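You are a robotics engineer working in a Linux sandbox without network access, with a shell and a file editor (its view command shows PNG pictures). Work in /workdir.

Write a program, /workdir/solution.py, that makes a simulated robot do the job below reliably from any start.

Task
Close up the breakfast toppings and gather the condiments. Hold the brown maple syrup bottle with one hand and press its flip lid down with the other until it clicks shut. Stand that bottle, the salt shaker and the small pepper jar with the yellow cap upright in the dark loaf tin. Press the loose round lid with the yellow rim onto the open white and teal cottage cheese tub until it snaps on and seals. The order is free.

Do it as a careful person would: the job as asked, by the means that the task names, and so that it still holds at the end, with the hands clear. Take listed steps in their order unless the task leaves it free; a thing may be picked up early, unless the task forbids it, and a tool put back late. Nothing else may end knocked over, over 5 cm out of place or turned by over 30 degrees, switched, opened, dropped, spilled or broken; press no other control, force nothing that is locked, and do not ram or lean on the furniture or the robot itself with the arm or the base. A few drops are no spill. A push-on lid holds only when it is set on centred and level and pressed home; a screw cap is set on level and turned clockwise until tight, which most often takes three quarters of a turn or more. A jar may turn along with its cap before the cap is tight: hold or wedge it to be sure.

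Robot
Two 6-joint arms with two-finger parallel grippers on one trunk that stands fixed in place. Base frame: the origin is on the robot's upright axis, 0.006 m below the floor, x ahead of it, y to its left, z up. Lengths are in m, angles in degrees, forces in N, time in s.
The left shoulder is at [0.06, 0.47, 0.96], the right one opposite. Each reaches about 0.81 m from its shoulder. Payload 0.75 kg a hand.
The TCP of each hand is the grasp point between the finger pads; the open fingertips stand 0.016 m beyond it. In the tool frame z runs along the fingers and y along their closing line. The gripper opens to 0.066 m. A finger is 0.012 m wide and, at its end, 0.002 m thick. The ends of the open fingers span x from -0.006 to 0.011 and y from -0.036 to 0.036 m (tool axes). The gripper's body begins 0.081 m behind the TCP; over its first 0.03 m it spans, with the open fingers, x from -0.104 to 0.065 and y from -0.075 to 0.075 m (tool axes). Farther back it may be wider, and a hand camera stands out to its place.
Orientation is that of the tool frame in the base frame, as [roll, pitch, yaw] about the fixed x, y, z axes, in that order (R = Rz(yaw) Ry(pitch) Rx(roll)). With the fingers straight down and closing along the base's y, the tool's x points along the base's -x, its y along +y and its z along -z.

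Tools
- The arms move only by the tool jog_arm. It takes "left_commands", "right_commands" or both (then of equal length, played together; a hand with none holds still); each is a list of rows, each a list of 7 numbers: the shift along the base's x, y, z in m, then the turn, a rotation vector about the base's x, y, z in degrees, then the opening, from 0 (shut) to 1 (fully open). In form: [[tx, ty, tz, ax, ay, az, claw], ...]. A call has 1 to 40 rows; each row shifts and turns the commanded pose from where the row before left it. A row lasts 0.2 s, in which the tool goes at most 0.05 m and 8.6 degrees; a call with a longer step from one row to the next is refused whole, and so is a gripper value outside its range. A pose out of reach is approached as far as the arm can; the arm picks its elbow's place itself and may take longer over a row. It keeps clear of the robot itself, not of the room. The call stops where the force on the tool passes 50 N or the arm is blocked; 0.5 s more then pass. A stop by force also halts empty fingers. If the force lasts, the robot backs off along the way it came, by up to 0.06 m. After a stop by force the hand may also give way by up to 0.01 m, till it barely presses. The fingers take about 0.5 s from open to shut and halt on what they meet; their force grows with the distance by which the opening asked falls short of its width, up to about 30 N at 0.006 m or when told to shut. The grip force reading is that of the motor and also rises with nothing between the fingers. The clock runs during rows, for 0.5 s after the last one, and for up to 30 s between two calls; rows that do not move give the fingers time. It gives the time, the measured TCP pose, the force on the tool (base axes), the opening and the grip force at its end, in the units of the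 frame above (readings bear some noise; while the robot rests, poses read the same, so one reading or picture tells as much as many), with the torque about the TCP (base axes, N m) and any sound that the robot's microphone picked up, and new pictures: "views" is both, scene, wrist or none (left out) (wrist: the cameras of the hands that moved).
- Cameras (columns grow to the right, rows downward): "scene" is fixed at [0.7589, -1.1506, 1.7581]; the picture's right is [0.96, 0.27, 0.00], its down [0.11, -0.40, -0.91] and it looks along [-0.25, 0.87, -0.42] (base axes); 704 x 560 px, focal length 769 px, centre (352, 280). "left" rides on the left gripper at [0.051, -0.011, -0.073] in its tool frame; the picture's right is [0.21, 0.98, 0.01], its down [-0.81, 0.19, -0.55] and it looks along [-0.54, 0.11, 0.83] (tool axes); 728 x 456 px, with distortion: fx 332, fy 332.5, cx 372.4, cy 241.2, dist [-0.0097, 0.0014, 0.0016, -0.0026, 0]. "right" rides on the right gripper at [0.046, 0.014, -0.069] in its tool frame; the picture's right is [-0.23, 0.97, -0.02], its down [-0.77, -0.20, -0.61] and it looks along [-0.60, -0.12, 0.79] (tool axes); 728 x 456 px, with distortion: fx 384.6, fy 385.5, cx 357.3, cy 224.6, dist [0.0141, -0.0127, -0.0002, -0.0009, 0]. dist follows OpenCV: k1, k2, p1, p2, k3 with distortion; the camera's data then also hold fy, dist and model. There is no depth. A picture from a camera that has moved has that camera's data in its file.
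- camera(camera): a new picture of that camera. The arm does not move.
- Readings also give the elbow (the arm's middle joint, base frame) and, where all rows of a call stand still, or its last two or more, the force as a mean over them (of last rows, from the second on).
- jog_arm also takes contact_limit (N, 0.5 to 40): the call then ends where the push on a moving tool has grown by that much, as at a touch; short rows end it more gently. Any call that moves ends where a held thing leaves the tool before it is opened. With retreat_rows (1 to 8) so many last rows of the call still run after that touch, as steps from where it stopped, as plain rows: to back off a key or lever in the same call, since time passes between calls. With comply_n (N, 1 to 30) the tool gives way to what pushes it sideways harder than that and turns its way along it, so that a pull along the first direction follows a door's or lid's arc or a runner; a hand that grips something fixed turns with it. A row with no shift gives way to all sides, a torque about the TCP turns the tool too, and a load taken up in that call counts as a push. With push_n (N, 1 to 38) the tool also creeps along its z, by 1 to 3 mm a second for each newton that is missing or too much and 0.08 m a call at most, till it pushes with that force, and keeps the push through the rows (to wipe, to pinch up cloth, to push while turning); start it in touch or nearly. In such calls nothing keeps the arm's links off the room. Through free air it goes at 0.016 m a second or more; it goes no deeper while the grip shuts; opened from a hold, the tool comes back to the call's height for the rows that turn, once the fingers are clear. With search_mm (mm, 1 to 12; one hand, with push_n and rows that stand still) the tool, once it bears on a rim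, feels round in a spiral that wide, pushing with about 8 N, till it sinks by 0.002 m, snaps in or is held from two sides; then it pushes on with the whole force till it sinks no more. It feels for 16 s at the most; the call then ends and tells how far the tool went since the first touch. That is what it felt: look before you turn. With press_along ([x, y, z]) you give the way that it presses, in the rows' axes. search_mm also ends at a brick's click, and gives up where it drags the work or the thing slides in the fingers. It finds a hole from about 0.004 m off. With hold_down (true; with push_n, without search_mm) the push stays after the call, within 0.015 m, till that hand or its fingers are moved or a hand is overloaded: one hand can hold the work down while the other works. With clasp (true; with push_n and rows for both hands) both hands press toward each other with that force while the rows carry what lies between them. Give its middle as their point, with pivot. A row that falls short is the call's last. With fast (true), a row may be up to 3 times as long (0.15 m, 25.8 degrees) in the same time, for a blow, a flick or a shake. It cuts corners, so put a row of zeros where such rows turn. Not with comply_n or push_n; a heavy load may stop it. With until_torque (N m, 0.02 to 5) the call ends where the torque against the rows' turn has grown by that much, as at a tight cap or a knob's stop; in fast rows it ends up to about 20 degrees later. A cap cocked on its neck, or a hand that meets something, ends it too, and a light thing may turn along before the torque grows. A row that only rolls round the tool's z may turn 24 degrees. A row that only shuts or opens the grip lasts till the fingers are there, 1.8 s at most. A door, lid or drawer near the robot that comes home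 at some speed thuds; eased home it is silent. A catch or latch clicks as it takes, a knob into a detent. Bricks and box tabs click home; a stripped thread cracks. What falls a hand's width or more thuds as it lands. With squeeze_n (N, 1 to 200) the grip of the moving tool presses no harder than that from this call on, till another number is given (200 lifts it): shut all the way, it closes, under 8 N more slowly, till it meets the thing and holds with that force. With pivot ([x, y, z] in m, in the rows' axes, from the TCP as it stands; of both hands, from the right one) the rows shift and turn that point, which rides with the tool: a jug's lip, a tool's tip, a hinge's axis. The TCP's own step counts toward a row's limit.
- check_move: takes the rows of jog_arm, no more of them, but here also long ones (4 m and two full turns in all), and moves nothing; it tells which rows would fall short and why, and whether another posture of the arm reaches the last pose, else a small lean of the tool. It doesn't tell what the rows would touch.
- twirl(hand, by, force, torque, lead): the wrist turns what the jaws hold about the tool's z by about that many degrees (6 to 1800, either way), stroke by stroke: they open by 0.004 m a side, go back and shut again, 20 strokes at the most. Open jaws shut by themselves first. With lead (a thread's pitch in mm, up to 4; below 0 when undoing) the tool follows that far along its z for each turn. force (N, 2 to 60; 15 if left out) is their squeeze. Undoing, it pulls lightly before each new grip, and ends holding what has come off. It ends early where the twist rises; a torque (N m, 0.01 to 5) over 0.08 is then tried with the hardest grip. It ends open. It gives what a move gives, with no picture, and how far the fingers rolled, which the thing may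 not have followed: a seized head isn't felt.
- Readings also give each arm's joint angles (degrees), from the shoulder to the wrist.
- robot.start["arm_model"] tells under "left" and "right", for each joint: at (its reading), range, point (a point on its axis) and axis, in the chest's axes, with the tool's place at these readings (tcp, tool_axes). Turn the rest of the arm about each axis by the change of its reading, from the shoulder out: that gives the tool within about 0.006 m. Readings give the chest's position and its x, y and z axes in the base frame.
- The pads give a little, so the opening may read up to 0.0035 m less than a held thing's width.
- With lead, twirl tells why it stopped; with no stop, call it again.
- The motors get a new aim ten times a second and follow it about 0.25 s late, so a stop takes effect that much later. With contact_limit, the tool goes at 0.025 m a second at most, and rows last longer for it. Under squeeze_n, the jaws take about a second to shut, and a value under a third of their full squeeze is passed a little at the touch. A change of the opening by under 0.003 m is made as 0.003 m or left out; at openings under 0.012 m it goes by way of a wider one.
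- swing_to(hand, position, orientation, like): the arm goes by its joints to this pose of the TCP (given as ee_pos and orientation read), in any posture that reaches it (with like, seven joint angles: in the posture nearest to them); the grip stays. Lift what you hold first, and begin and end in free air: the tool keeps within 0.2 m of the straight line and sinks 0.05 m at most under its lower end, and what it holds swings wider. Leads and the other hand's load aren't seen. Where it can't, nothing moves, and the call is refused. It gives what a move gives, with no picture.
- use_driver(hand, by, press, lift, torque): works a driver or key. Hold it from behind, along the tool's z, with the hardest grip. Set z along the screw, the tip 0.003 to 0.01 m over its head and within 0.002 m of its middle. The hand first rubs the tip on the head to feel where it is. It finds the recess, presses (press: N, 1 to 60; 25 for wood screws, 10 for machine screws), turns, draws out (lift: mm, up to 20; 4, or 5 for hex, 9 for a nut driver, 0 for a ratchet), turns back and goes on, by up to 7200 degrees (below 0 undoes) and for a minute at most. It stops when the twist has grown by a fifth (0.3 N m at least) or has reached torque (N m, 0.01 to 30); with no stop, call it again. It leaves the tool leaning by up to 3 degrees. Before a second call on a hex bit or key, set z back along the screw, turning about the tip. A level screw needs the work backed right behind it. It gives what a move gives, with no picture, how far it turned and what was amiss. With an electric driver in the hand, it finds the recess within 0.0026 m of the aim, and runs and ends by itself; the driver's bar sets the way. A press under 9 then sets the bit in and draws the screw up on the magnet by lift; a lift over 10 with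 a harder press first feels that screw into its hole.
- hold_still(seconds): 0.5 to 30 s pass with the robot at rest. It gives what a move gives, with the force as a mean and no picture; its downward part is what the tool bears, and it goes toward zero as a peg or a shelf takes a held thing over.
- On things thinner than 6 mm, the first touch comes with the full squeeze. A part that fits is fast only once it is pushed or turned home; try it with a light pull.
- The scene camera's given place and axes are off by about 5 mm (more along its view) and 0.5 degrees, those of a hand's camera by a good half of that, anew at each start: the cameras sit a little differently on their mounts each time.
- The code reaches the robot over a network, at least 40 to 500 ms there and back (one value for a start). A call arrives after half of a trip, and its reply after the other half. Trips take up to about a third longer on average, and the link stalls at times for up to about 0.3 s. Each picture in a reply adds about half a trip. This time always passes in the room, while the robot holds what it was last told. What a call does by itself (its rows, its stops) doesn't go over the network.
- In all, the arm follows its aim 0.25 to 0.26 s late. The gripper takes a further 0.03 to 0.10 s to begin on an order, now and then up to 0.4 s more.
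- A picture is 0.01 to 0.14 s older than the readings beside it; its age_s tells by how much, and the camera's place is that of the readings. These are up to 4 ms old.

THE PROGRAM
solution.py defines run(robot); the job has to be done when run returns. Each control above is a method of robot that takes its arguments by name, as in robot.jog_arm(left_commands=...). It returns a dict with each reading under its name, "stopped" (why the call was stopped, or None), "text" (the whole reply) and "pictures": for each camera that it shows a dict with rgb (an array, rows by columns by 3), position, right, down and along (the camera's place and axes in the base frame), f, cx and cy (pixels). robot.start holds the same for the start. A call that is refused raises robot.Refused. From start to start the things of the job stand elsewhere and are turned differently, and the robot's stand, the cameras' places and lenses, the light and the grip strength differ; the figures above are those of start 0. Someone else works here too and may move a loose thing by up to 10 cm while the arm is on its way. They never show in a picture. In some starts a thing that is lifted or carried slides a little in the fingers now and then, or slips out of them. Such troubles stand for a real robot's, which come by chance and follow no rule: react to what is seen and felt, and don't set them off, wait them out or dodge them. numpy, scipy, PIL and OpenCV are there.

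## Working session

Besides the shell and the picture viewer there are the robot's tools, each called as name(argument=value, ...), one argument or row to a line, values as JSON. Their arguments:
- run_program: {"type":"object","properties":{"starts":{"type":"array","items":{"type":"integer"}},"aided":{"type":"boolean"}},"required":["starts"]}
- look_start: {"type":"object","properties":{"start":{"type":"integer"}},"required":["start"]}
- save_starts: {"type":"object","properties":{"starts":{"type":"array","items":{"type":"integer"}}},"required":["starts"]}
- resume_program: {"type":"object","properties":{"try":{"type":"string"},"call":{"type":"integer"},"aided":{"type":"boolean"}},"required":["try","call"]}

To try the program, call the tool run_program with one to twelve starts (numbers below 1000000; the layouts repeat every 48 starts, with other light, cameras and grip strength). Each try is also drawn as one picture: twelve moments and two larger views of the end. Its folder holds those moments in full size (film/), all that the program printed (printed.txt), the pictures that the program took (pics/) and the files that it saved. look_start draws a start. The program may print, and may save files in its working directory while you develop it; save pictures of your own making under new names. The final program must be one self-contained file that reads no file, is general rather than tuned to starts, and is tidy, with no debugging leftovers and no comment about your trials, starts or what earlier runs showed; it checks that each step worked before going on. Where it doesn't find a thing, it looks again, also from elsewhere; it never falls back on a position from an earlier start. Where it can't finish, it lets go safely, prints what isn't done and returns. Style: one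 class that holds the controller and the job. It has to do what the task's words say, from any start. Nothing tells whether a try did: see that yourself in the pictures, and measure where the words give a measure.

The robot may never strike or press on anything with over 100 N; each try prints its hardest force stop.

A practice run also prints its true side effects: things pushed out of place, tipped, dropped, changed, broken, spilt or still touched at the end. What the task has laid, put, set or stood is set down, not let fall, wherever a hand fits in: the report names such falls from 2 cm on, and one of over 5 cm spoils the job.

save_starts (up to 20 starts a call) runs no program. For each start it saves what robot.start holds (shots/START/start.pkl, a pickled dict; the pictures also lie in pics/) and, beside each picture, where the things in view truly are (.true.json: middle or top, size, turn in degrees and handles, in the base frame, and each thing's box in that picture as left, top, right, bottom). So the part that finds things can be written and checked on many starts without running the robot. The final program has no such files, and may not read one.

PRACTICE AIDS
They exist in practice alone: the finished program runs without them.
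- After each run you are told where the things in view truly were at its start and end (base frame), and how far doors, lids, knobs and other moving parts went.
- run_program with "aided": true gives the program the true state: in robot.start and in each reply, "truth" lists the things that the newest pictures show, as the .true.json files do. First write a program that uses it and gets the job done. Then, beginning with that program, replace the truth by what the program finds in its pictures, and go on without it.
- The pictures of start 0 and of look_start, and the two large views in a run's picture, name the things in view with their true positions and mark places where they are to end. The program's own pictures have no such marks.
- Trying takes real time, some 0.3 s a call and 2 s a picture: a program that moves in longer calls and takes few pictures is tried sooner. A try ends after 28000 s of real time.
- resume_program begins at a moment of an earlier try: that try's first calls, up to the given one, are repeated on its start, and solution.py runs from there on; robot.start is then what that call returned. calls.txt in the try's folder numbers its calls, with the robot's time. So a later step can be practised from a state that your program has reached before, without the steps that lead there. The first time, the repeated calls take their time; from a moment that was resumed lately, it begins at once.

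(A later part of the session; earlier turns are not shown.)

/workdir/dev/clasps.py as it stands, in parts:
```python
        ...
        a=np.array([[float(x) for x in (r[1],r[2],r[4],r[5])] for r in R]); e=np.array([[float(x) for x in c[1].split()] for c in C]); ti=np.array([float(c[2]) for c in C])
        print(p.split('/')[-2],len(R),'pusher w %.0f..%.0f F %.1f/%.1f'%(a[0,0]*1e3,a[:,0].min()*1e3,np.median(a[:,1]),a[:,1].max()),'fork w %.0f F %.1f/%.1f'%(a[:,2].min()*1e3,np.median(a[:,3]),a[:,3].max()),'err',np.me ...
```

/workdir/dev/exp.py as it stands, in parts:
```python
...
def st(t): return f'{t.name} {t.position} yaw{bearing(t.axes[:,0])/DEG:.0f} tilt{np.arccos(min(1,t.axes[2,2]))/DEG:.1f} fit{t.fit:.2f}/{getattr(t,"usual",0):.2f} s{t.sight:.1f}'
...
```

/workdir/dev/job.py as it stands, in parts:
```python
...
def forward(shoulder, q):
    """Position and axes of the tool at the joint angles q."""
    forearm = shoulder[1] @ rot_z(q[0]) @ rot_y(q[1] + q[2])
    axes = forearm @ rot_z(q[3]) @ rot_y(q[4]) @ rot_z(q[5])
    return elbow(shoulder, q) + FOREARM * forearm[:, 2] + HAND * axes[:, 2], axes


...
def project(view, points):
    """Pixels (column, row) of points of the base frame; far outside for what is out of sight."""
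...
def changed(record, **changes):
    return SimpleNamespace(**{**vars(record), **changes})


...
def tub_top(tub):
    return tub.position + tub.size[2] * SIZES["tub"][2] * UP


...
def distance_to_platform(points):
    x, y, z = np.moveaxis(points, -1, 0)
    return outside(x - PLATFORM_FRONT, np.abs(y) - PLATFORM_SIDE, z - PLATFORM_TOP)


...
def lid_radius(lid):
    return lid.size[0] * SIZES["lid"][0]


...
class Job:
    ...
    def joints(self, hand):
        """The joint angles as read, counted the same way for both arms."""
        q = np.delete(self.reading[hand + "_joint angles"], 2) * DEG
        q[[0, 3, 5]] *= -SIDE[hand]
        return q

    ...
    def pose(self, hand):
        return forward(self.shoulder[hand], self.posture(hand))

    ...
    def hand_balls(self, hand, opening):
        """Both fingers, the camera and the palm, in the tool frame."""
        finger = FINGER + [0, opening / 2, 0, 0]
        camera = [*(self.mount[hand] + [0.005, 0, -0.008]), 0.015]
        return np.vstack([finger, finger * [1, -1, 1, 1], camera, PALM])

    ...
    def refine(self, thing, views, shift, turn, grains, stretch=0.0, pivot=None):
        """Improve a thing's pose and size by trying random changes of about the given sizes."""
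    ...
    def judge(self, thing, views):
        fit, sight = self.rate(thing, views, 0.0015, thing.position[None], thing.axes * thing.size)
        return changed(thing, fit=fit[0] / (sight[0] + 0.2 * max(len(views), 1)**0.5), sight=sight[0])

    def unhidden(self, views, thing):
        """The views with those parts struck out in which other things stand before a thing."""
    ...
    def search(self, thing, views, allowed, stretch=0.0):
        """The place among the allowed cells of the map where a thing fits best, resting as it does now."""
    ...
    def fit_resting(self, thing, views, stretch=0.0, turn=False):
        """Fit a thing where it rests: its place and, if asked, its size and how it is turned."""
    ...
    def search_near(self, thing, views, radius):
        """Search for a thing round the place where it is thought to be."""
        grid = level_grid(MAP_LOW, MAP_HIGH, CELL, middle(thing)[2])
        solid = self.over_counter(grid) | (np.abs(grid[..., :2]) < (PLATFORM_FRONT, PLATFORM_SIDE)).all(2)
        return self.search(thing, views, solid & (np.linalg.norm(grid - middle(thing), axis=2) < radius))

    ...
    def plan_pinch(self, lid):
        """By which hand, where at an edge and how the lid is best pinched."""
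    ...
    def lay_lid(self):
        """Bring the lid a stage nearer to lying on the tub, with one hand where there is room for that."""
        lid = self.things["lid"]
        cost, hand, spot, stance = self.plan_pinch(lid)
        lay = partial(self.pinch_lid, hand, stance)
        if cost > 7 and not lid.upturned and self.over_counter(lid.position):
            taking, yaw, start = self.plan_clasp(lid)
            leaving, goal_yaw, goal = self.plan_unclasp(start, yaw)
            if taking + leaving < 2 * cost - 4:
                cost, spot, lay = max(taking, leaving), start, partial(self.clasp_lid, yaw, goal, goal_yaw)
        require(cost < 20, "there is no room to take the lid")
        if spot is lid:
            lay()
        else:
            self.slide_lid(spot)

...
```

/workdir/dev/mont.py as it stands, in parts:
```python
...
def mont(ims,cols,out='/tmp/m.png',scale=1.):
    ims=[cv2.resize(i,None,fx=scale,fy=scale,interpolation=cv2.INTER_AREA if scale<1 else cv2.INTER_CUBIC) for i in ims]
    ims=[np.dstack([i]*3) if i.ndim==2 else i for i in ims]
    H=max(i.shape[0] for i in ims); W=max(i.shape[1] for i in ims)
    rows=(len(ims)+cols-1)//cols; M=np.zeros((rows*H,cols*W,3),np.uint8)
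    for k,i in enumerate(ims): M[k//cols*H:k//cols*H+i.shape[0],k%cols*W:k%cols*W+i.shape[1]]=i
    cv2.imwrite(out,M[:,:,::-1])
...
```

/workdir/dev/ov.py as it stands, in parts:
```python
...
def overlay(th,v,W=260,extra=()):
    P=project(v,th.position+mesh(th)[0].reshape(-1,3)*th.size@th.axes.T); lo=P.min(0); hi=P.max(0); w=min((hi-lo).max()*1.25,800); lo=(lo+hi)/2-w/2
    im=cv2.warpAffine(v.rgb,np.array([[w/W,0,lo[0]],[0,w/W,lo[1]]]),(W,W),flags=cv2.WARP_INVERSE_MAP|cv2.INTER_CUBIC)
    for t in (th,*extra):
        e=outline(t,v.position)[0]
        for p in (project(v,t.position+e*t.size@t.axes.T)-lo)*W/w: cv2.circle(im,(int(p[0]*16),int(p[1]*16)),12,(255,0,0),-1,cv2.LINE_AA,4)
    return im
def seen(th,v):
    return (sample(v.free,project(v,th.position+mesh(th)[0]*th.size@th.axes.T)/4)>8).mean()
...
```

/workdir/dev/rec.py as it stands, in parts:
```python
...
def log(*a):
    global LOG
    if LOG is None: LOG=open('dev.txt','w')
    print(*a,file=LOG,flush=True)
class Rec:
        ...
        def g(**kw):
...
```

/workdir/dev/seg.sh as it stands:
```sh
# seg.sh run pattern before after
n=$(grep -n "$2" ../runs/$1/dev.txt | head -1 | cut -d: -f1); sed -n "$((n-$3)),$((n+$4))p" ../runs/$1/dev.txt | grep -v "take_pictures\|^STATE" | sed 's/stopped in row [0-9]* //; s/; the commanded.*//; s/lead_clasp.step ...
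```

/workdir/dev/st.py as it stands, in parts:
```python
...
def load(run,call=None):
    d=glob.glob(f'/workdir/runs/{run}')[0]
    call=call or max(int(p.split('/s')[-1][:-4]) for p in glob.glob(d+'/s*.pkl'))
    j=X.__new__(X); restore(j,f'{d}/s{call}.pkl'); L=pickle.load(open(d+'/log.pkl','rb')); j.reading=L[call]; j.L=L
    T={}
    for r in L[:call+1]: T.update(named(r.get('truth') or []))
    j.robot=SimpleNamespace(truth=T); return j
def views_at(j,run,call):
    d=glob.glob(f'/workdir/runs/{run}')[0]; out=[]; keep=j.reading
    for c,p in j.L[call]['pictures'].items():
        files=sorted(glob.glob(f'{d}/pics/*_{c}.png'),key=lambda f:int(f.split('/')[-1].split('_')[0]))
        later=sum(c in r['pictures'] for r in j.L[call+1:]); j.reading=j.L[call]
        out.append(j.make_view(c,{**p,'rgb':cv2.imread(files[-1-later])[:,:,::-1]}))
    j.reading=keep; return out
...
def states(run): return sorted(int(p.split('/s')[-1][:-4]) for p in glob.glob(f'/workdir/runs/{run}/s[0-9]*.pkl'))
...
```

```bash
cd /workdir/dev && sh seg.sh 067_start1053 "#166 " 0 32 200; echo ------; sh seg.sh 067_start1102 "CLASPPLAN to" 2 34 200
```

```text
  #166 410.8 step_clasp l2 [0.1833, -0.1031, 0.8894] F[1.0, -13.2, -6.4] w0.048 3.2 r2 [0.2281, -0.1775, 0.871] F[12.8, 2.7, -2.6] w0.0562 18.1  
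      TRUE tublid [0.206, -0.13, 0.864] by [-8.  2.  0.] tilt 0 yaw -74.0 
CLASPED z 0.861 true [-2.  1. -1.] tilt 0 w 0.048 3.2
  #167 411.9 step_clasp l2 [0.1736, -0.1013, 0.89] F[0.0, -12.3, -7.0] w0.0482 3.4 r2 [0.2207, -0.1747, 0.8708] F[10.9, 1.6, -4.5] w0.056 18.2  
      TRUE tublid [0.197, -0.128, 0.864] by [-9.  2.  0.] tilt 0 yaw -72.0 
CLASPED z 0.861 true [-2.  1. -1.] tilt 0 w 0.0482 3.4
  #168 413.0 step_clasp l2 [0.1628, -0.1004, 0.8931] F[-1.2, -13.6, -6.4] w0.048 2.6 r2 [0.2118, -0.1738, 0.8718] F[11.9, 2.8, -3.2] w0.056 17.8  
      TRUE tublid [0.187, -0.127, 0.865] by [-10.   1.   1.] tilt 1 yaw -71.0 
CLASPED z 0.861 true [-4. -0. -0.] tilt 1 w 0.048 2.6
  #169 414.7 step_clasp l2 [0.1535, -0.098, 0.8923] F[0.7, -7.7, -7.4] w0.0368 0.1 r2 [0.1989, -0.1662, 0.8712] F[-2.4, -4.9, 2.7] w0.059 0.1  ['heard: thud']
CLASPED z 0.861 true [ 5. -3. -0.] tilt 1 w 0.0368 0.1
  #170 416.0 step_clasp l2 [0.1499, -0.1046, 0.8952] F[0.8, 12.2, 1.7] w0.0188 0.0 r2 [0.1971, -0.1661, 0.8714] F[5.9, 7.4, -6.6] w0.059 0.0  
TROUBLE RuntimeError('the lid slipped out of the clasp')
STEP lead_clasp ['right']
  #171 417.1 step_clasp l2 [0.149, -0.1046, 0.8844] F[0.5, 7.1, 4.0] w0.016 0.0 r2 [0.1983, -0.1648, 0.8729] F[-4.3, -9.9, 0.1] w0.059 0.1  
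TROUBLE RuntimeError('the lid slipped out of the clasp')
  #172 418.8 attempt/lay_lid/clasp_lid l3 [0.1495, -0.1036, 0.8816] F[0.4, 16.9, 1.8] w0.0658 0.1 r3 [0.1981, -0.1646, 0.8728] F[-5.6, -9.9, -0.4] w0.066 0.1  
  #173 420.6 lay_lid/clasp_lid/line l6 [0.1352, -0.0771, 0.8869] F[0.6, -17.1, -4.7] w0.0658 0.1  
  #174 422.5 lay_lid/clasp_lid/line r6 [0.214, -0.1881, 0.8832] F[7.0, 11.3, -6.0] w0.066 0.0  
TROUBLE RuntimeError('the clasped lid did not get to its goal')
STEP let_go ['left']
  #175 423.7 attempt/let_go/relax l1 [0.1341, -0.0777, 0.8872] F[1.1, -1.3, -4.5] w0.0658 0.1  
STEP let_go ['right']
  #176 424.6 attempt/let_go/relax r1 [0.2149, -0.1889, 0.883] F[2.6, 6.0, -1.7] w0.066 0.0  
STEP locate ['lid']
  #177 431.4 look_at/park/go l30 [0.2762, 0.4703, 1.243] F[1.5, -1.4, -9.0] w0.0658 0.1  
  #178 434.8 locate/look_at/go r13 [0.2534, -0.1233, 0.9878] F[-9.5, -9.4, -3.1] w0.066 0.1  
  #180 439.8 locate/look_at/go r16 [0.1375, -0.1272, 1.0081] F[3.6, 13.4, 3.0] w0.066 0.1  
  #182 443.5 locate/look_at/go r8 [0.0962, -0.1552, 1.053] F[0.7, 10.7, 2.2] w0.066 0.0  
------
PINCHPLAN 14.1 right [ 0.2709 -0.0079  0.8185] [-16.5  25.  -90. ]
CLASPPLAN 6.2 [0.0311 0.1159 0.    ] -43
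CLASPPLAN to 5.8 [ 0.1636 -0.12    0.833 ] -56
  #128 335.4 hover/park/go l21 [0.2686, 0.4725, 1.2387] F[3.1, -1.4, -7.8] w0.0657 0.1  
  #129 340.4 slide_lid/hover/go r20 [0.2641, -0.2082, 0.8919] F[-5.2, -10.7, 0.9] w0.0659 0.0  
CONFIRM lid [ 0.2814 -0.1877  0.8185] yaw0 tilt0.0 fit0.75/0.75 s12.4 shift [-2.3  0.6  0. ]
  #131 343.7 touch_down/line r8 [0.2706, -0.2031, 0.8475] F[1.1, 3.3, 4.7] w0.0589 0.0  
  #132 344.8 line/settle r3 [0.2725, -0.2051, 0.8475] F[-0.5, 1.5, 5.4] w0.0589 0.2  
  #133 346.0 touch_down/line r3 [0.274, -0.2048, 0.8289] F[0.6, 2.9, 5.3] w0.0589 0.0  
  #134 347.8 slide_lid/touch_down/push r6 [0.2741, -0.2057, 0.8263] F[-0.1, 1.1, 4.6] w0.0589 0.1  
  #135 352.4 lay_lid/slide_lid/push r20 [0.3075, -0.0839, 0.8253] F[-9.3, -19.7, 3.3] w0.0589 0.3  
      TRUE tublid [0.324, -0.063, 0.823] by [ 34. 120.   0.] tilt 0 yaw -104.0 
  #136 353.8 lay_lid/slide_lid/push r4 [0.3062, -0.0814, 0.8254] F[-4.1, -15.5, 6.9] w0.0588 0.1  
      TRUE tublid [0.323, -0.06, 0.823] by [-1.  3.  0.] tilt 0 yaw -103.0 
  #137 355.1 lay_lid/slide_lid/set_fingers r3 [0.3047, -0.0804, 0.8252] F[-9.5, -20.0, 5.8] w0.0657 0.1  
  #138 356.5 lay_lid/slide_lid/line r4 [0.2954, -0.0941, 0.8669] F[9.8, 18.6, -4.0] w0.0658 0.0  
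  #139 360.0 locate/look_at/go r14 [0.2595, -0.0958, 0.9661] F[8.1, 13.1, 1.9] w0.0658 0.1  
  #141 365.7 locate/look_at/go r20 [0.3685, -0.0942, 0.959] F[-11.4, -12.0, -4.4] w0.0658 0.0  
LOCATED lid [ 0.3185 -0.0657  0.8185] yaw0 tilt0.0 fit0.75/0.75 s3.0 shift [3.7 6.7 0. ]
STEP lay_lid []
PINCHPLAN 12.1 right [0.2734 0.0855 0.8185] [ -1.5  25.  -90. ]
CLASPPLAN 2.0 [0. 0. 0.] -43
CLASPPLAN to 5.9 [ 0.1636 -0.12    0.833 ] -56
  #143 376.5 lay_lid/clasp_lid/go r34 [0.3677, -0.0897, 0.9048] F[1.1, 1.4, 5.4] w0.0658 0.1  
  #144 382.3 lay_lid/clasp_lid/go l26 [0.2896, -0.0201, 0.905] F[-5.5, 14.2, 2.1] w0.0657 0.0  
CONFIRM lid [ 0.3184 -0.0683  0.8185] yaw0 tilt0.0 fit0.75/0.75 s3.0 shift [-0.1 -2.6  0. ]
  #146 385.9 touch_down/line r9 [0.3667, -0.0904, 0.8545] F[2.0, 2.6, 5.6] w0.0588 0.0  
  #147 387.0 touch_down/line r3 [0.3691, -0.0902, 0.8358] F[1.6, 3.0, 5.5] w0.0588 0.1  
  #148 388.8 clasp_lid/touch_down/push r6 [0.3691, -0.0901, 0.8326] F[1.1, 1.4, 8.7] w0.0587 0.4  
  #149 390.4 lay_lid/clasp_lid/push r5 [0.3657, -0.0848, 0.8337] F[14.7, 6.2, 3.0] w0.0589 0.7  
  #150 392.6 touch_down/line l8 [0.3037, -0.0235, 0.8662] F[-0.8, -2.2, 6.4] w0.0657 0.0  
  #151 393.8 touch_down/line l3 [0.3054, -0.0249, 0.8513] F[-1.4, 3.2, 8.2] w0.0657 0.1  
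```

```bash
cd /workdir/dev && sh seg.sh 067_start1102 "#151 " 0 22 200;  echo ...; sh seg.sh 067_start1102 "attempt/lay_lid/clasp_lid" 14 10 220
```

```text
  #151 393.8 touch_down/line l3 [0.3054, -0.0249, 0.8513] F[-1.4, 3.2, 8.2] w0.0657 0.1  
  #152 395.5 clasp_lid/touch_down/push l6 [0.3055, -0.025, 0.8513] F[-1.0, 0.5, 7.6] w0.0657 0.0  
  #153 397.1 lay_lid/clasp_lid/push l5 [0.3115, -0.0363, 0.8511] F[-6.4, 15.2, 4.4] w0.0657 0.0  
      TRUE tublid [0.326, -0.063, 0.823] by [ 3. -3.  0.] tilt 0 yaw -103.0 
  #154 404.9 lay_lid/clasp_lid/set_fingers l12 [0.3101, -0.0365, 0.8484] F[-2.1, -1.4, 5.1] w0.0493 2.3  
      TRUE tublid [0.331, -0.062, 0.823] by [5. 1. 0.] tilt 0 yaw -107.0 
STEP bring []
  #155 406.4 step_clasp l2 [0.3087, -0.0333, 0.8437] F[0.1, -11.3, -4.9] w0.04 1.8 r2 [0.3651, -0.0842, 0.8333] F[9.9, 4.0, -0.3] w0.0591 1.2  
CLASPED z 0.819 true [ 7.  8. -1.] tilt 0 w 0.04 1.8
  #156 407.9 step_clasp l2 [0.3077, -0.0328, 0.8443] F[1.1, -12.6, -8.3] w0.0374 1.5 r2 [0.3646, -0.0848, 0.8334] F[11.3, 6.6, -5.4] w0.0591 1.1  
CLASPED z 0.822 true [ 6.  8. -2.] tilt 1 w 0.0374 1.5
  #157 409.4 step_clasp l2 [0.3074, -0.0327, 0.8501] F[1.8, -15.2, -7.5] w0.0349 1.8 r2 [0.3652, -0.0851, 0.8396] F[4.7, -2.5, -8.7] w0.0591 1.6  
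      TRUE tublid [0.332, -0.063, 0.83] by [1. 0. 6.] tilt 2 yaw -108.0 
CLASPED z 0.824 true [7. 8. 1.] tilt 2 w 0.0349 1.8
  #158 410.4 step_clasp l2 [0.3069, -0.0327, 0.8507] F[0.9, -12.8, -9.6] w0.035 1.8 r2 [0.365, -0.0844, 0.8434] F[3.8, -0.6, -9.1] w0.0591 1.5  
      TRUE tublid [0.332, -0.063, 0.832] by [0. 0. 2.] tilt 1 yaw -107.0 
CLASPED z 0.827 true [7. 8. 1.] tilt 1 w 0.035 1.8
  #159 411.3 step_clasp l2 [0.3057, -0.0331, 0.8617] F[-4.6, 2.2, -8.7] w0.035 1.9 r2 [0.3639, -0.0848, 0.856] F[3.8, -2.8, -8.9] w0.0591 0.8  
      TRUE tublid [0.33, -0.063, 0.844] by [-2.  0. 12.] tilt 2 yaw -107.0 
CLASPED z 0.838 true [5. 8. 2.] tilt 2 w 0.035 1.9
  #160 412.3 step_clasp l2 [0.3059, -0.0338, 0.8736] F[-2.6, -2.3, -8.6] w0.0349 2.2 r2 [0.3651, -0.0849, 0.8659] F[2.8, -3.3, -8.6] w0.0591 1.4  
      TRUE tublid [0.331, -0.064, 0.855] by [ 1. -1. 11.] tilt 0 yaw -107.0 
CLASPED z 0.849 true [6. 7. 1.] tilt 0 w 0.0349 2.2
...
CLASPED z 0.848 true [7. 7. 1.] tilt 2 w 0.0258 4.1
  #184 437.0 step_clasp l2 [0.1521, -0.0729, 0.8678] F[-6.5, 2.6, 5.1] w0.0258 3.5 r2 [0.1933, -0.1401, 0.8634] F[5.1, -4.0, 7.2] w0.0592 1.4  
      TRUE tublid [0.17, -0.113, 0.851] by [ 0.  0. -3.] tilt 2 yaw -121.0 
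CLASPED z 0.845 true [6. 7. 2.] tilt 2 w 0.0258 3.5
  #185 438.0 step_clasp l2 [0.1537, -0.0724, 0.8626] F[-6.2, 4.4, 5.7] w0.0258 4.0 r2 [0.1942, -0.1402, 0.8598] F[6.6, -4.2, 7.1] w0.0594 2.1  
      TRUE tublid [0.171, -0.113, 0.847] by [ 1.  0. -4.] tilt 2 yaw -122.0 
CLASPED z 0.841 true [7. 7. 2.] tilt 2 w 0.0258 4.0
  #186 439.0 step_clasp l2 [0.1533, -0.0727, 0.8594] F[-5.8, 22.1, 2.4] w0.0255 2.9 r2 [0.1951, -0.1403, 0.8552] F[7.4, -4.0, 6.0] w0.0594 2.1  
      TRUE tublid [0.171, -0.113, 0.843] by [ 0.  0. -4.] tilt 3 yaw -121.0 
CLASPED z 0.837 true [7. 7. 2.] tilt 3 w 0.0255 2.9
  #187 440.0 step_clasp l2 [0.1541, -0.0725, 0.855] F[-5.1, 2.3, 5.6] w0.0255 3.0 r2 [0.1952, -0.1402, 0.8551] F[6.9, -4.5, 6.6] w0.0594 1.7  
      TRUE tublid [0.172, -0.113, 0.841] by [ 1.  0. -2.] tilt 3 yaw -121.0 
CLASPED z 0.833 true [8. 7. 4.] tilt 3 w 0.0255 3.0
  #189 442.4 attempt/lay_lid/clasp_lid l3 [0.1607, -0.0771, 0.8652] F[-0.9, -3.1, 8.0] w0.065 0.1 r3 [0.1887, -0.1366, 0.8556] F[1.8, 0.0, 4.2] w0.0659 0.1  ['heard: thud']
TROUBLE RuntimeError('a move is out of reach')
STEP let_go ['left']
  #190 443.2 attempt/let_go/relax l1 [0.1609, -0.0769, 0.8651] F[0.1, -9.9, 4.8] w0.065 0.1  
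  #191 444.4 let_go/release/set_fingers l3 [0.1609, -0.0769, 0.8651] F[0.7, -11.0, 3.8] w0.065 0.0  
  #192 445.9 let_go/release/line l5 [0.1434, -0.0455, 0.8905] F[0.7, -16.0, -7.3] w0.0657 0.0  
STEP let_go ['right']
  #193 446.7 attempt/let_go/relax r1 [0.1884, -0.1353, 0.8558] F[4.9, 6.3, -0.3] w0.0659 0.1  
  #194 447.9 let_go/release/set_fingers r3 [0.1885, -0.1352, 0.8558] F[5.6, 7.4, -0.2] w0.0659 0.0  
  #195 449.7 let_go/release/line r6 [0.1947, -0.1488, 0.9055] F[-0.3, 1.3, -9.5] w0.0659 0.1  
```

```bash
cd /workdir/dev && export OMP_NUM_THREADS=1 OPENBLAS_NUM_THREADS=1; cat mont.py ov.py; cat > /tmp/p.py <<'E'
from st import *
ims=[]
for run in ('067_start1102','067_start1093','067_start1074'):
    L=pickle.load(open(f'/workdir/runs/{run}/log.pkl','rb'))
    t=open(f'/workdir/runs/{run}/dev.txt').read()
    c=int(re.search(r'#(\d+) \S+ attempt/lay_lid/clasp_lid',t).group(1))
    j=load(run,max(s for s in states(run) if s<c))
    calls=[k for k in range(c-14,c) if L[k]['pictures']]
    print(run,c,calls)
    for k in calls:
        for v in views_at(j,run,k):
            if v.camera=='scene': continue
            im=np.ascontiguousarray(v.rgb).astype(np.uint8).copy()
            pts=np.c_[np.full(60,0.18),np.linspace(-.5,.5,60),np.full(60,.833)]
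            for p in project(v,pts): cv2.circle(im,tuple(int(x) for x in p),2,(255,0,0),-1)
            ims.append(im)
cv2.imwrite('/tmp/m.png',np.vstack([np.hstack(ims[i:i+2]) for i in range(0,len(ims)-1,2)])[:,:,::-1])
E
PYTHONPATH=. python /tmp/p.py
```

```text
import sys,pickle,cv2,numpy as np
def mont(ims,cols,out='/tmp/m.png',scale=1.):
    ims=[cv2.resize(i,None,fx=scale,fy=scale,interpolation=cv2.INTER_AREA if scale<1 else cv2.INTER_CUBIC) for i in ims]
    ims=[np.dstack([i]*3) if i.ndim==2 else i for i in ims]
    H=max(i.shape[0] for i in ims); W=max(i.shape[1] for i in ims)
    rows=(len(ims)+cols-1)//cols; M=np.zeros((rows*H,cols*W,3),np.uint8)
    for k,i in enumerate(ims): M[k//cols*H:k//cols*H+i.shape[0],k%cols*W:k%cols*W+i.shape[1]]=i
    cv2.imwrite(out,M[:,:,::-1])
if __name__=='__main__':
    L=pickle.load(open(f'/workdir/runs/{sys.argv[1]}/log.pkl','rb')); cams=sys.argv[2].split(','); a,b=int(sys.argv[3]),int(sys.argv[4])
    ims=[]
    for i,r in enumerate(L):
        for c in cams:
            if a<=i<=b and c in r.get('pictures',{}):
                im=np.ascontiguousarray(r['pictures'][c]['rgb']).copy(); cv2.putText(im,f'{i}{c[0]}',(5,30),0,1,(255,0,0),2); ims.append(im)
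    mont(ims,int(sys.argv[5]),scale=float(sys.argv[6]))
from off import *
K={'tub':'dairy tub','lid':'tublid','bottle':'maple flavor bottle','jar':'spice jar','salt':'salt shaker','tin':'loaf tin'}
def true_thing(j,T,n):
    t=T[K[n]]; return SimpleNamespace(name=n,position=np.r_[t['centre'][:2],j.counter],axes=rot_z(t['yaw']*DEG),size=np.full(3,j.counter/.928))
def overlay(th,v,W=260,extra=()):
    P=project(v,th.position+mesh(th)[0].reshape(-1,3)*th.size@th.axes.T); lo=P.min(0); hi=P.max(0); w=min((hi-lo).max()*1.25,800); lo=(lo+hi)/2-w/2
    im=cv2.warpAffine(v.rgb,np.array([[w/W,0,lo[0]],[0,w/W,lo[1]]]),(W,W),flags=cv2.WARP_INVERSE_MAP|cv2.INTER_CUBIC)
    for t in (th,*extra):
        e=outline(t,v.position)[0]
        for p in (project(v,t.position+e*t.size@t.axes.T)-lo)*W/w: cv2.circle(im,(int(p[0]*16),int(p[1]*16)),12,(255,0,0),-1,cv2.LINE_AA,4)
    return im
def seen(th,v):
    return (sample(v.free,project(v,th.position+mesh(th)[0]*th.size@th.axes.T)/4)>8).mean()
if __name__=='__main__':
  ims=[]
  J=[rebuild(s) for s in (3,13,37)]
  for n in K:
    for j,T in J:
        t0=time.time(); t=true_thing(j,T,n); th=j.refine(t,j.views,(.004,.004,0),(0,0,.05*(n in('tin','bottle'))),(.02,.02),[.003]*3+[.0015]*3+[.001]*4)
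        print(n,((th.position-t.position)*1e3).round(1),round(bearing(th.axes[:,0]@t.axes)/DEG,1),th.size/t.size,np.array(T[K[n]]['size'])/t.size,round(th.fit,2),round(th.sight,1),round(time.time()-t0,1))
        V=sorted([v for v in j.views if seen(th,v)>.85 and v.camera!='scene'],key=lambda v:-np.hypot(*unit(th.position-v.position)[:2])/np.linalg.norm(th.position-v.position))
        ims+=[overlay(th,v,300) for v in V[:1]]
  mont(ims,6)Traceback (most recent call last):
  File "/tmp/p.py", line 1, in <module>
    from st import *
  File "/workdir/dev/st.py", line 2, in <module>
    from exp import *
  File "/workdir/dev/exp.py", line 1, in <module>
    from rec import *
  File "/workdir/dev/rec.py", line 4, in <module>
    import pickle,sys,time,traceback,numpy as np,cv2
ModuleNotFoundError: No module named 'cv2'
```

View /tmp/m.png

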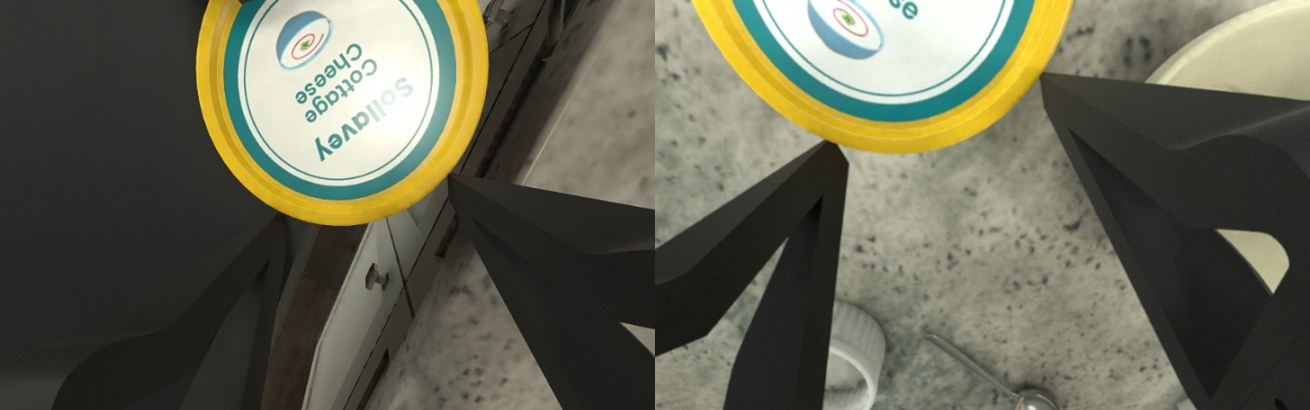

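```bash
cd /workdir/dev && export OMP_NUM_THREADS=1 OPENBLAS_NUM_THREADS=1; echo $PYTHONPATH; PYTHONPATH=.:$PYTHONPATH python /tmp/p.py
```

```text
067_start1102 189 [180, 188]
067_start1093 149 [140, 148]
067_start1074 206 [196, 205]
```

View /tmp/m.png

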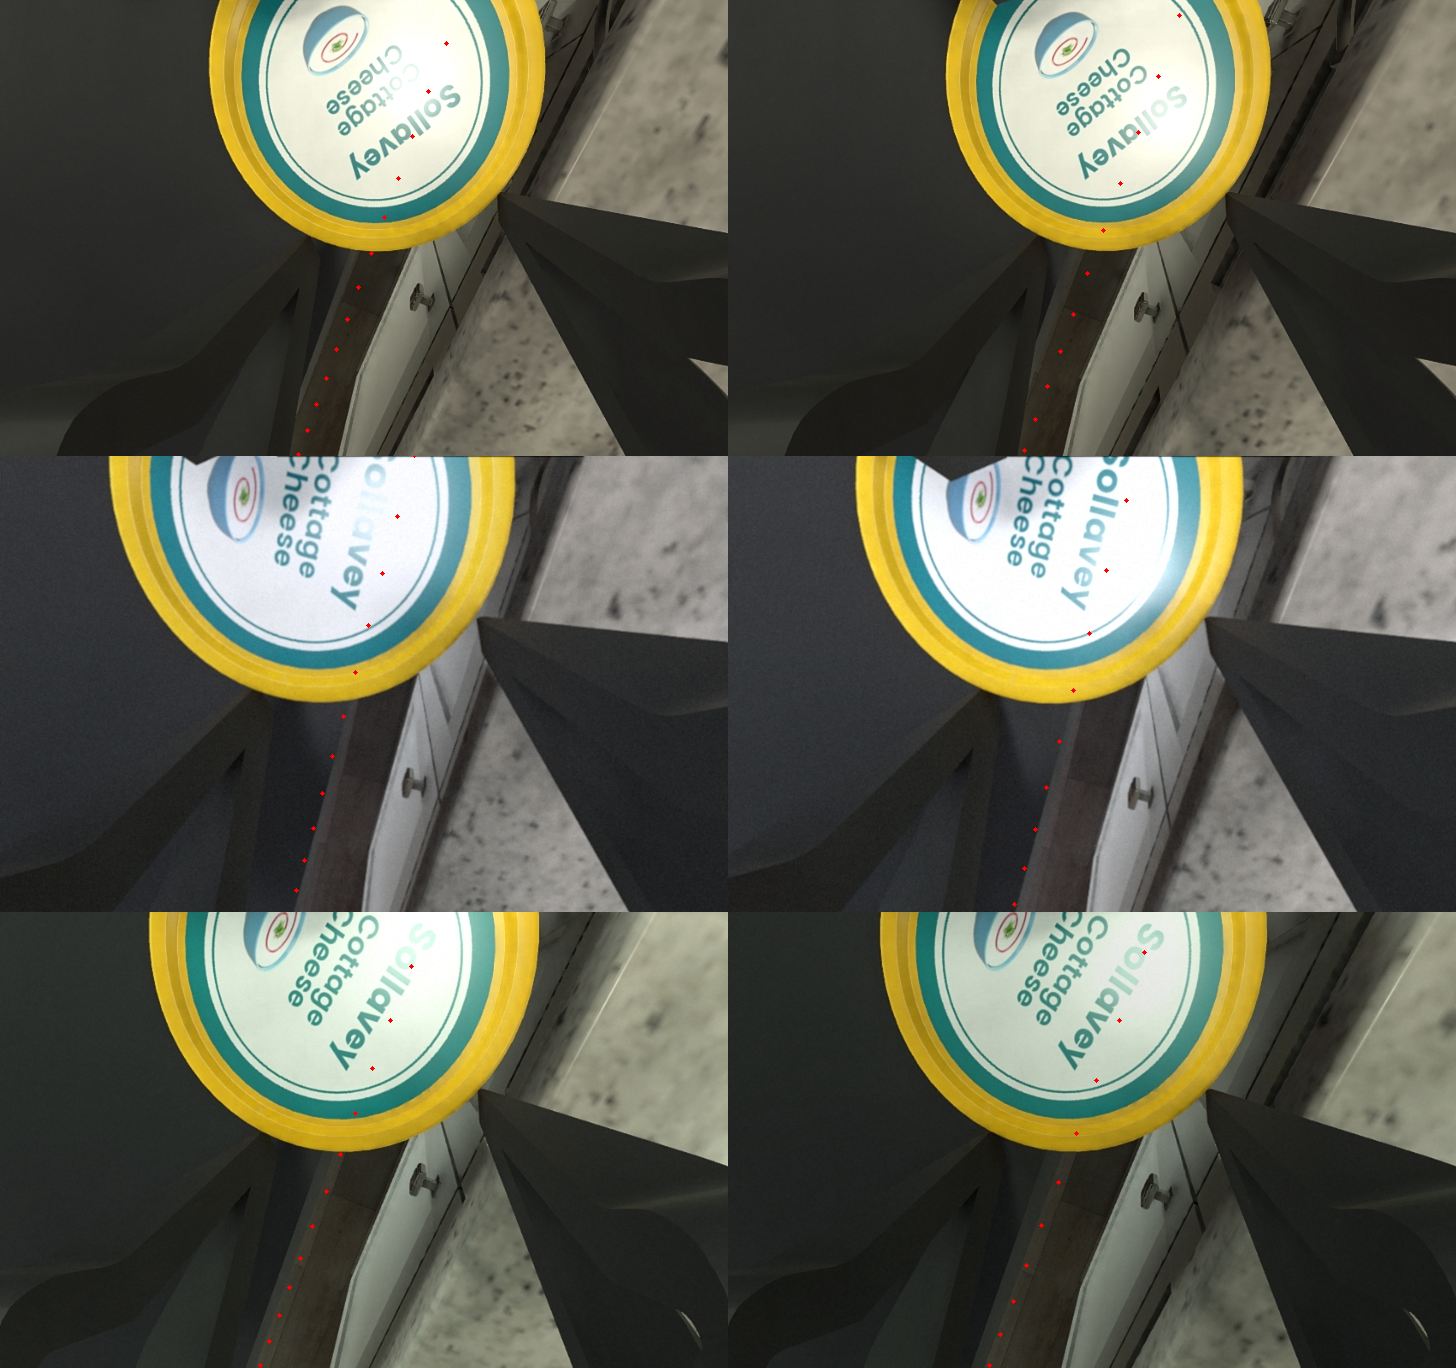

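```bash
cd /workdir/dev && export OMP_NUM_THREADS=1 OPENBLAS_NUM_THREADS=1; cat > /tmp/p.py <<'E'
from st import *
for run in ('067_start1102','067_start1093','067_start1074','067_start1053','064_start1006','064_start1026','064_start1031','064_start1033','064_start1040','064_start1045','063_start1003','063_start1020'):
    t=open(f'/workdir/runs/{run}/dev.txt').read()
    c=int(re.search(r'#(\d+) \S+ attempt/lay_lid/clasp_lid',t).group(1))
    j=load(run,max(s for s in states(run) if s<c-45))
    lid=j.things['lid']; out=[]
    t0=time.time()
    for oh in (.018,.022,.026,.03):
        goal=changed(lid,position=np.array([PLATFORM_FRONT+oh-lid_radius(lid),-.12,PLATFORM_TOP]))
        r=Job.plan_pinch(j,goal); out.append(f'{r[0]:.1f}{r[1][0]}{r[3][1]}')
    print(run,out,'counter pinch',re.findall(r'PINCHPLAN (\S+)',t),'edge',round(j.edge,3),round(j.counter,3),round(time.time()-t0,1))
E
PYTHONPATH=.:$PYTHONPATH python /tmp/p.py
```

```text
067_start1102 ['0.6r45', '0.7r45', '0.8r45', '0.9r45'] counter pinch ['14.1', '12.1'] edge 0.249 0.818 0.3
067_start1093 ['0.3r45', '0.3r45', '0.3r45', '0.3r45'] counter pinch ['15.2', '0.3'] edge 0.232 0.8 0.2
067_start1074 ['1.8r38', '2.0r38', '2.1r38', '2.4r45'] counter pinch ['9.0', '2.2'] edge 0.235 0.828 0.3
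067_start1053 ['0.3r45', '0.3r45', '0.3r45', '0.3r45'] counter pinch ['7.5', '7.0'] edge 0.27 0.802 0.2
064_start1006 ['0.6r45', '0.7r45', '0.8r45', '0.9r45'] counter pinch ['13.6', '11.8', '0.7'] edge 0.247 0.818 0.3
064_start1026 ['1.9r38', '2.2r38', '2.3r38', '2.6r45'] counter pinch ['8.4', '2.1'] edge 0.235 0.828 0.3
064_start1031 ['0.2r45', '0.2r45', '0.2r45', '0.2r45'] counter pinch ['8.3', '7.4', '0.1'] edge 0.272 0.798 0.3
064_start1033 ['1.0r45', '1.3r45', '1.6r38', '1.8r38'] counter pinch ['8.2', '1.5'] edge 0.251 0.826 0.3
064_start1040 ['0.2r55', '0.2r55', '0.2r55', '0.2r55'] counter pinch ['16.5', '14.8', '0.1'] edge 0.26 0.789 0.3
064_start1045 ['0.3r45', '0.3r45', '0.3r45', '0.3r45'] counter pinch ['14.5', '0.2'] edge 0.232 0.799 0.2
063_start1003 ['0.3r45', '0.3r45', '0.4r45', '0.4r45'] counter pinch ['14.8', '13.3', '0.2'] edge 0.247 0.806 0.2
063_start1020 ['0.3r45', '0.3r45', '0.4r45', '0.4r45'] counter pinch ['21.4', '20.1', '0.2'] edge 0.235 0.803 0.3
```

```bash
cd /workdir/dev && export OMP_NUM_THREADS=1 OPENBLAS_NUM_THREADS=1; cat > /tmp/p.py <<'E'
from st import *
for d in sorted(glob.glob('/workdir/runs/0[56]*')):
    try: L=pickle.load(open(d+'/log.pkl','rb')); j=load(d.split('/')[-1])
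    except Exception as e: continue
    out=[]; seen=set()
    for k,r in enumerate(L):
        if 'call' not in r or r['call'][0]!='jog_arm' or id(r) in seen: continue
        seen.add(id(r)); j.reading=r
        for h in HANDS:
            if h+'_commands' not in r['call'][1]: continue
            p,a=forward(SHOULDER[h],j.joints(h)); b=j.hand_balls(h,r[h+'_width']); g=distance_to_platform(p+b[:,:3]@a.T)-b[:,3]
            n=2*len(FINGER)
            if g.min()<.003: out.append((round(g[:n].min()*1e3),round(g[n:].min()*1e3),k,'S' if 'itself' in r['text'] or 'out of reach' in r['text'] or 'own' in (r['stopped'] or '') else ''))
    if out: print(d.split('/')[-1],sorted(out)[:2],[o for o in out if o[3]][:3])
E
PYTHONPATH=.:$PYTHONPATH python /tmp/p.py
```

```text
056_start12 [(3, 41, 186, '')] []
057_start37 [(2, 36, 164, 'S'), (2, 40, 165, '')] [(2, 36, 164, 'S'), (3, 79, 164, 'S')]
060_start5 [(3, 22, 138, '')] []
061_start18 [(0, 34, 140, '')] []
062_start25 [(2, 18, 129, ''), (2, 19, 128, '')] []
063_start1003 [(2, 78, 174, 'S'), (3, 78, 175, '')] [(2, 78, 174, 'S')]
063_start1006 [(-5, 29, 179, ''), (-4, 28, 177, 'S')] [(1, 33, 164, 'S'), (-4, 28, 177, 'S'), (0, 33, 190, 'S')]
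063_start1020 [(3, 41, 176, ''), (3, 41, 177, '')] []
063_start1021 [(-3, 40, 249, ''), (-3, 43, 250, '')] [(-1, 36, 248, 'S')]
064_start1006 [(-1, 75, 224, ''), (1, 45, 203, '')] []
064_start1026 [(1, 38, 167, ''), (1, 42, 169, '')] []
064_start1031 [(-2, 32, 217, 'S'), (-2, 40, 219, '')] [(-2, 32, 217, 'S')]
064_start1033 [(-2, 38, 175, ''), (-1, 41, 176, '')] []
064_start1040 [(-2, 40, 183, ''), (-1, 35, 181, '')] []
064_start1045 [(1, 39, 164, ''), (2, 35, 162, 'S')] [(2, 35, 162, 'S'), (3, 79, 162, 'S')]
067_start1074 [(1, 42, 206, ''), (3, 39, 204, '')] []
067_start1093 [(1, 39, 149, ''), (2, 41, 150, '')] [(3, 37, 147, 'S'), (3, 79, 147, 'S')]
067_start1102 [(-3, 39, 189, ''), (-3, 39, 190, '')] []
```

```bash
cd /workdir/dev && export OMP_NUM_THREADS=1 OPENBLAS_NUM_THREADS=1; cat > /tmp/p.py <<'E'
from st import *
for run in ('056_start12','057_start37','067_start1093','067_start1074','064_start1006','064_start1026','064_start1031','064_start1033','064_start1040','064_start1045','063_start1003','063_start1020','063_start1021'):
    d='/workdir/runs/'+run
    L=pickle.load(open(d+'/log.pkl','rb')); j=load(run); t=open(d+'/dev.txt').read()
    if 'clasp_lid/line' not in t: continue
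    lid=re.findall(r'TRUE tublid (\[.*?\])',t[:t.rindex('clasp_lid/line')]+t[t.rindex('clasp_lid/line'):].split('pinch_lid')[0])[-1]
    t=t[t.rindex('clasp_lid/line'):].split('pinch_lid/set_fingers')[0]
    out=[]
    for k in map(int,re.findall(r'#(\d+) \S+ \S*take_steps',t)):
        r=j.reading=L[k]
        for h in HANDS:
            if h+'_commands' not in r['call'][1]: continue
            p,a=forward(SHOULDER[h],j.joints(h)); b=j.hand_balls(h,r[h+'_width']); g=distance_to_platform(p+b[:,:3]@a.T)-b[:,3]
            p,a=j.pose(h); g2=distance_to_platform(p+b[:,:3]@a.T)-b[:,3]
            out.append((round(g.min()*1e3),round(g2.min()*1e3)))
    print(run,lid,'r',round(lid_radius(j.things['lid']),4) if 'lid' in j.things else '',min(out,default=None))
E
PYTHONPATH=.:$PYTHONPATH python /tmp/p.py
```

```text
056_start12 [0.159, -0.114, 0.837] r 0.0464 (19, 10)
057_start37 [0.159, -0.114, 0.837] r 0.0449 (10, 9)
067_start1093 [0.158, -0.117, 0.837] r 0.0451 (10, 9)
067_start1074 [0.165, -0.117, 0.838] r 0.047 (8, 9)
064_start1006 [0.172, -0.109, 0.837] r 0.0464 (-1, 9)
064_start1026 [0.167, -0.117, 0.838] r 0.047 (8, 9)
064_start1031 [0.162, -0.117, 0.837] r 0.0458 (9, 9)
064_start1033 [0.167, -0.118, 0.838] r 0.0467 (12, 8)
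064_start1040 [0.166, -0.12, 0.837] r 0.0449 (7, 9)
064_start1045 [0.159, -0.12, 0.838] r 0.0451 (10, 9)
063_start1003 [0.168, -0.118, 0.837] r 0.0461 (3, 9)
063_start1021 [0.166, -0.121, 0.837] r 0.0451 (2, 10)
```

```bash
cd /workdir/dev && sh seg.sh 067_start1069 "attempt/lay_lid/clasp_lid" 4 30 220; grep -n "def take_pictures" -A14 parts/*.py
```

```text
  #187 415.1 step_clasp l2 [0.406, -0.1278, 0.9178] F[6.5, -15.6, 0.2] w0.0337 1.4 r2 [0.4427, -0.2087, 0.903] F[7.5, -3.0, 6.1] w0.0595 1.9  
      TRUE tublid [0.422, -0.17, 0.897] by [ 1.  0. -1.] tilt 2 yaw -24.0 
CLASPED z 0.889 true [ 3. -1.  3.] tilt 2 w 0.0337 1.4
  #189 417.6 attempt/lay_lid/clasp_lid l3 [0.4104, -0.1274, 0.919] F[13.7, -23.1, 0.6] w0.0657 0.1 r3 [0.4366, -0.2013, 0.9015] F[5.4, 2.7, 6.1] w0.066 0.0  
  #190 419.4 lay_lid/clasp_lid/line l6 [0.3961, -0.1022, 0.9261] F[12.7, -24.4, -0.8] w0.0654 0.0  
  #191 421.2 lay_lid/clasp_lid/line r6 [0.4513, -0.2239, 0.9105] F[-7.3, -2.1, -8.3] w0.066 0.1  
  #192 427.0 look_at/park/go l26 [0.2786, 0.4646, 1.2428] F[8.1, -1.9, 8.2] w0.0657 0.1  
  #193 430.3 locate/look_at/go r13 [0.3754, -0.1322, 1.0308] F[0.6, -0.8, -9.4] w0.066 0.0  
  #195 436.0 locate/look_at/go r20 [0.4639, -0.2458, 1.0024] F[18.1, 4.3, 0.2] w0.066 0.1  
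  #197 441.5 locate/look_at/go r17 [0.3339, -0.124, 1.0871] F[1.1, -0.4, -6.8] w0.066 0.0  
  #199 446.1 locate/look_at/go r15 [0.3939, -0.2857, 1.0568] F[16.5, 2.7, 2.1] w0.066 0.1  
  #201 450.3 locate/look_at/go r13 [0.5331, -0.2857, 1.0516] F[-23.6, -0.2, -5.6] w0.066 0.1  
LOCATED lid [ 0.4635 -0.2082  0.7911] yaw0 tilt0.0 fit0.75/0.80 s2.1 shift [ 44.4 -39.  -98.1]
STEP lay_lid []
PINCHPLAN inf None None None
TROUBLE RuntimeError('there is no room to take the lid')
parts/20_calib.py:155:    def take_pictures(self, hands, scene=False):
parts/20_calib.py-156-        self.follow({hand: [] for hand in hands}, views="both" if scene else "wrist")
parts/20_calib.py-157-        return [self.make_view(*item) for item in self.reading["pictures"].items()]
parts/20_calib.py-158-
parts/20_calib.py-159-    def survey(self, aside):
parts/20_calib.py-160-        """Picture the counter from above, with both arms sweeping round the bearing `aside`."""
parts/20_calib.py-161-        for number, pair in enumerate(zip(SURVEY, SURVEY[::-1])):
parts/20_calib.py-162-            paths = {}
parts/20_calib.py-163-            for hand, (angle, radius, turn, lean, roll) in zip(HANDS, pair):
parts/20_calib.py-164-                side = SIDE[hand] * DEG
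parts/20_calib.py-165-                position = SHOULDER[hand][0] + radius * heading(aside + angle * side)
parts/20_calib.py-166-                position[2] = SURVEY_HEIGHT
parts/20_calib.py-167-                axes = tool_axes(aside + (angle + turn) * side, lean * DEG, roll * side)
parts/20_calib.py-168-                paths[hand] = self.joint_path(hand, self.posture(hand), inverse(SHOULDER[hand], position, axes))
parts/20_calib.py-169-            self.follow(paths)
```

```bash
cd /workdir/dev && export OMP_NUM_THREADS=1 OPENBLAS_NUM_THREADS=1; cat > /tmp/p.py <<'E'
from st import *
run='067_start1069'
j=load(run,max(s for s in states(run) if s<190))
lid=changed(j.things['lid'],position=tub_top(j.things['tub'])-.004*UP); j.things['lid']=lid
V=views_at(j,run,194)+views_at(j,run,196); V2=V+views_at(j,run,198)+views_at(j,run,200)+views_at(j,run,202)
print(st(lid),st(j.things['tub']))
a=j.search_near(lid,V,.03); print(st(a)); print(st(j.fit_resting(lid,V)))
b=j.search_near(lid,V2,.15); print(st(b)); print(st(j.fit_resting(lid,V2)))
print([ (v.camera,round(j.judge(a,[v]).fit,2),round(j.judge(a,[v]).sight,2),round(j.judge(b,j.unhidden([v],b)).fit,2),round(j.judge(b,j.unhidden([v],b)).sight,2)) for v in V2])
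c=j.refine(a,[v for v in V if v.camera!='scene'],[0.003]*3,(0.08,0.08,0),np.geomspace(0.004,0.0007,16)); print(st(c))
mont([overlay(a,v,260,[b]) for v in V2],4)
E
PYTHONPATH=.:$PYTHONPATH python /tmp/p.py
```

```text
lid [ 0.4191 -0.1692  0.8892] yaw0 tilt0.0 fit0.80/0.80 s8.8 tub [ 0.4191 -0.1692  0.7911] yaw0 tilt0.0 fit0.63/0.63 s10.4
lid [ 0.3858 -0.1372  0.8892] yaw0 tilt0.0 fit0.25/0.80 s2.6
lid [ 0.4189 -0.1682  0.8892] yaw0 tilt0.0 fit0.11/0.80 s3.0
lid [ 0.4628 -0.2082  0.7911] yaw0 tilt0.0 fit0.29/0.80 s2.4
lid [ 0.4167 -0.1686  0.8892] yaw0 tilt0.0 fit0.09/0.80 s7.0
[('scene', 0.15, 1.0, 0.0, 0.0), ('right', 0.28, 0.64, 0.0, 0.0), ('right', 0.26, 1.0, 0.28, 0.51), ('scene', 0.15, 1.0, 0.0, 0.0), ('right', 0.24, 0.99, 0.0, 0.0), ('right', 0.27, 1.0, 0.31, 0.97), ('right', 0.23, 1.0, 0.25, 0.87)]
lid [ 0.3839 -0.133   0.8649] yaw1 tilt20.7 fit0.42/0.80 s1.6
```

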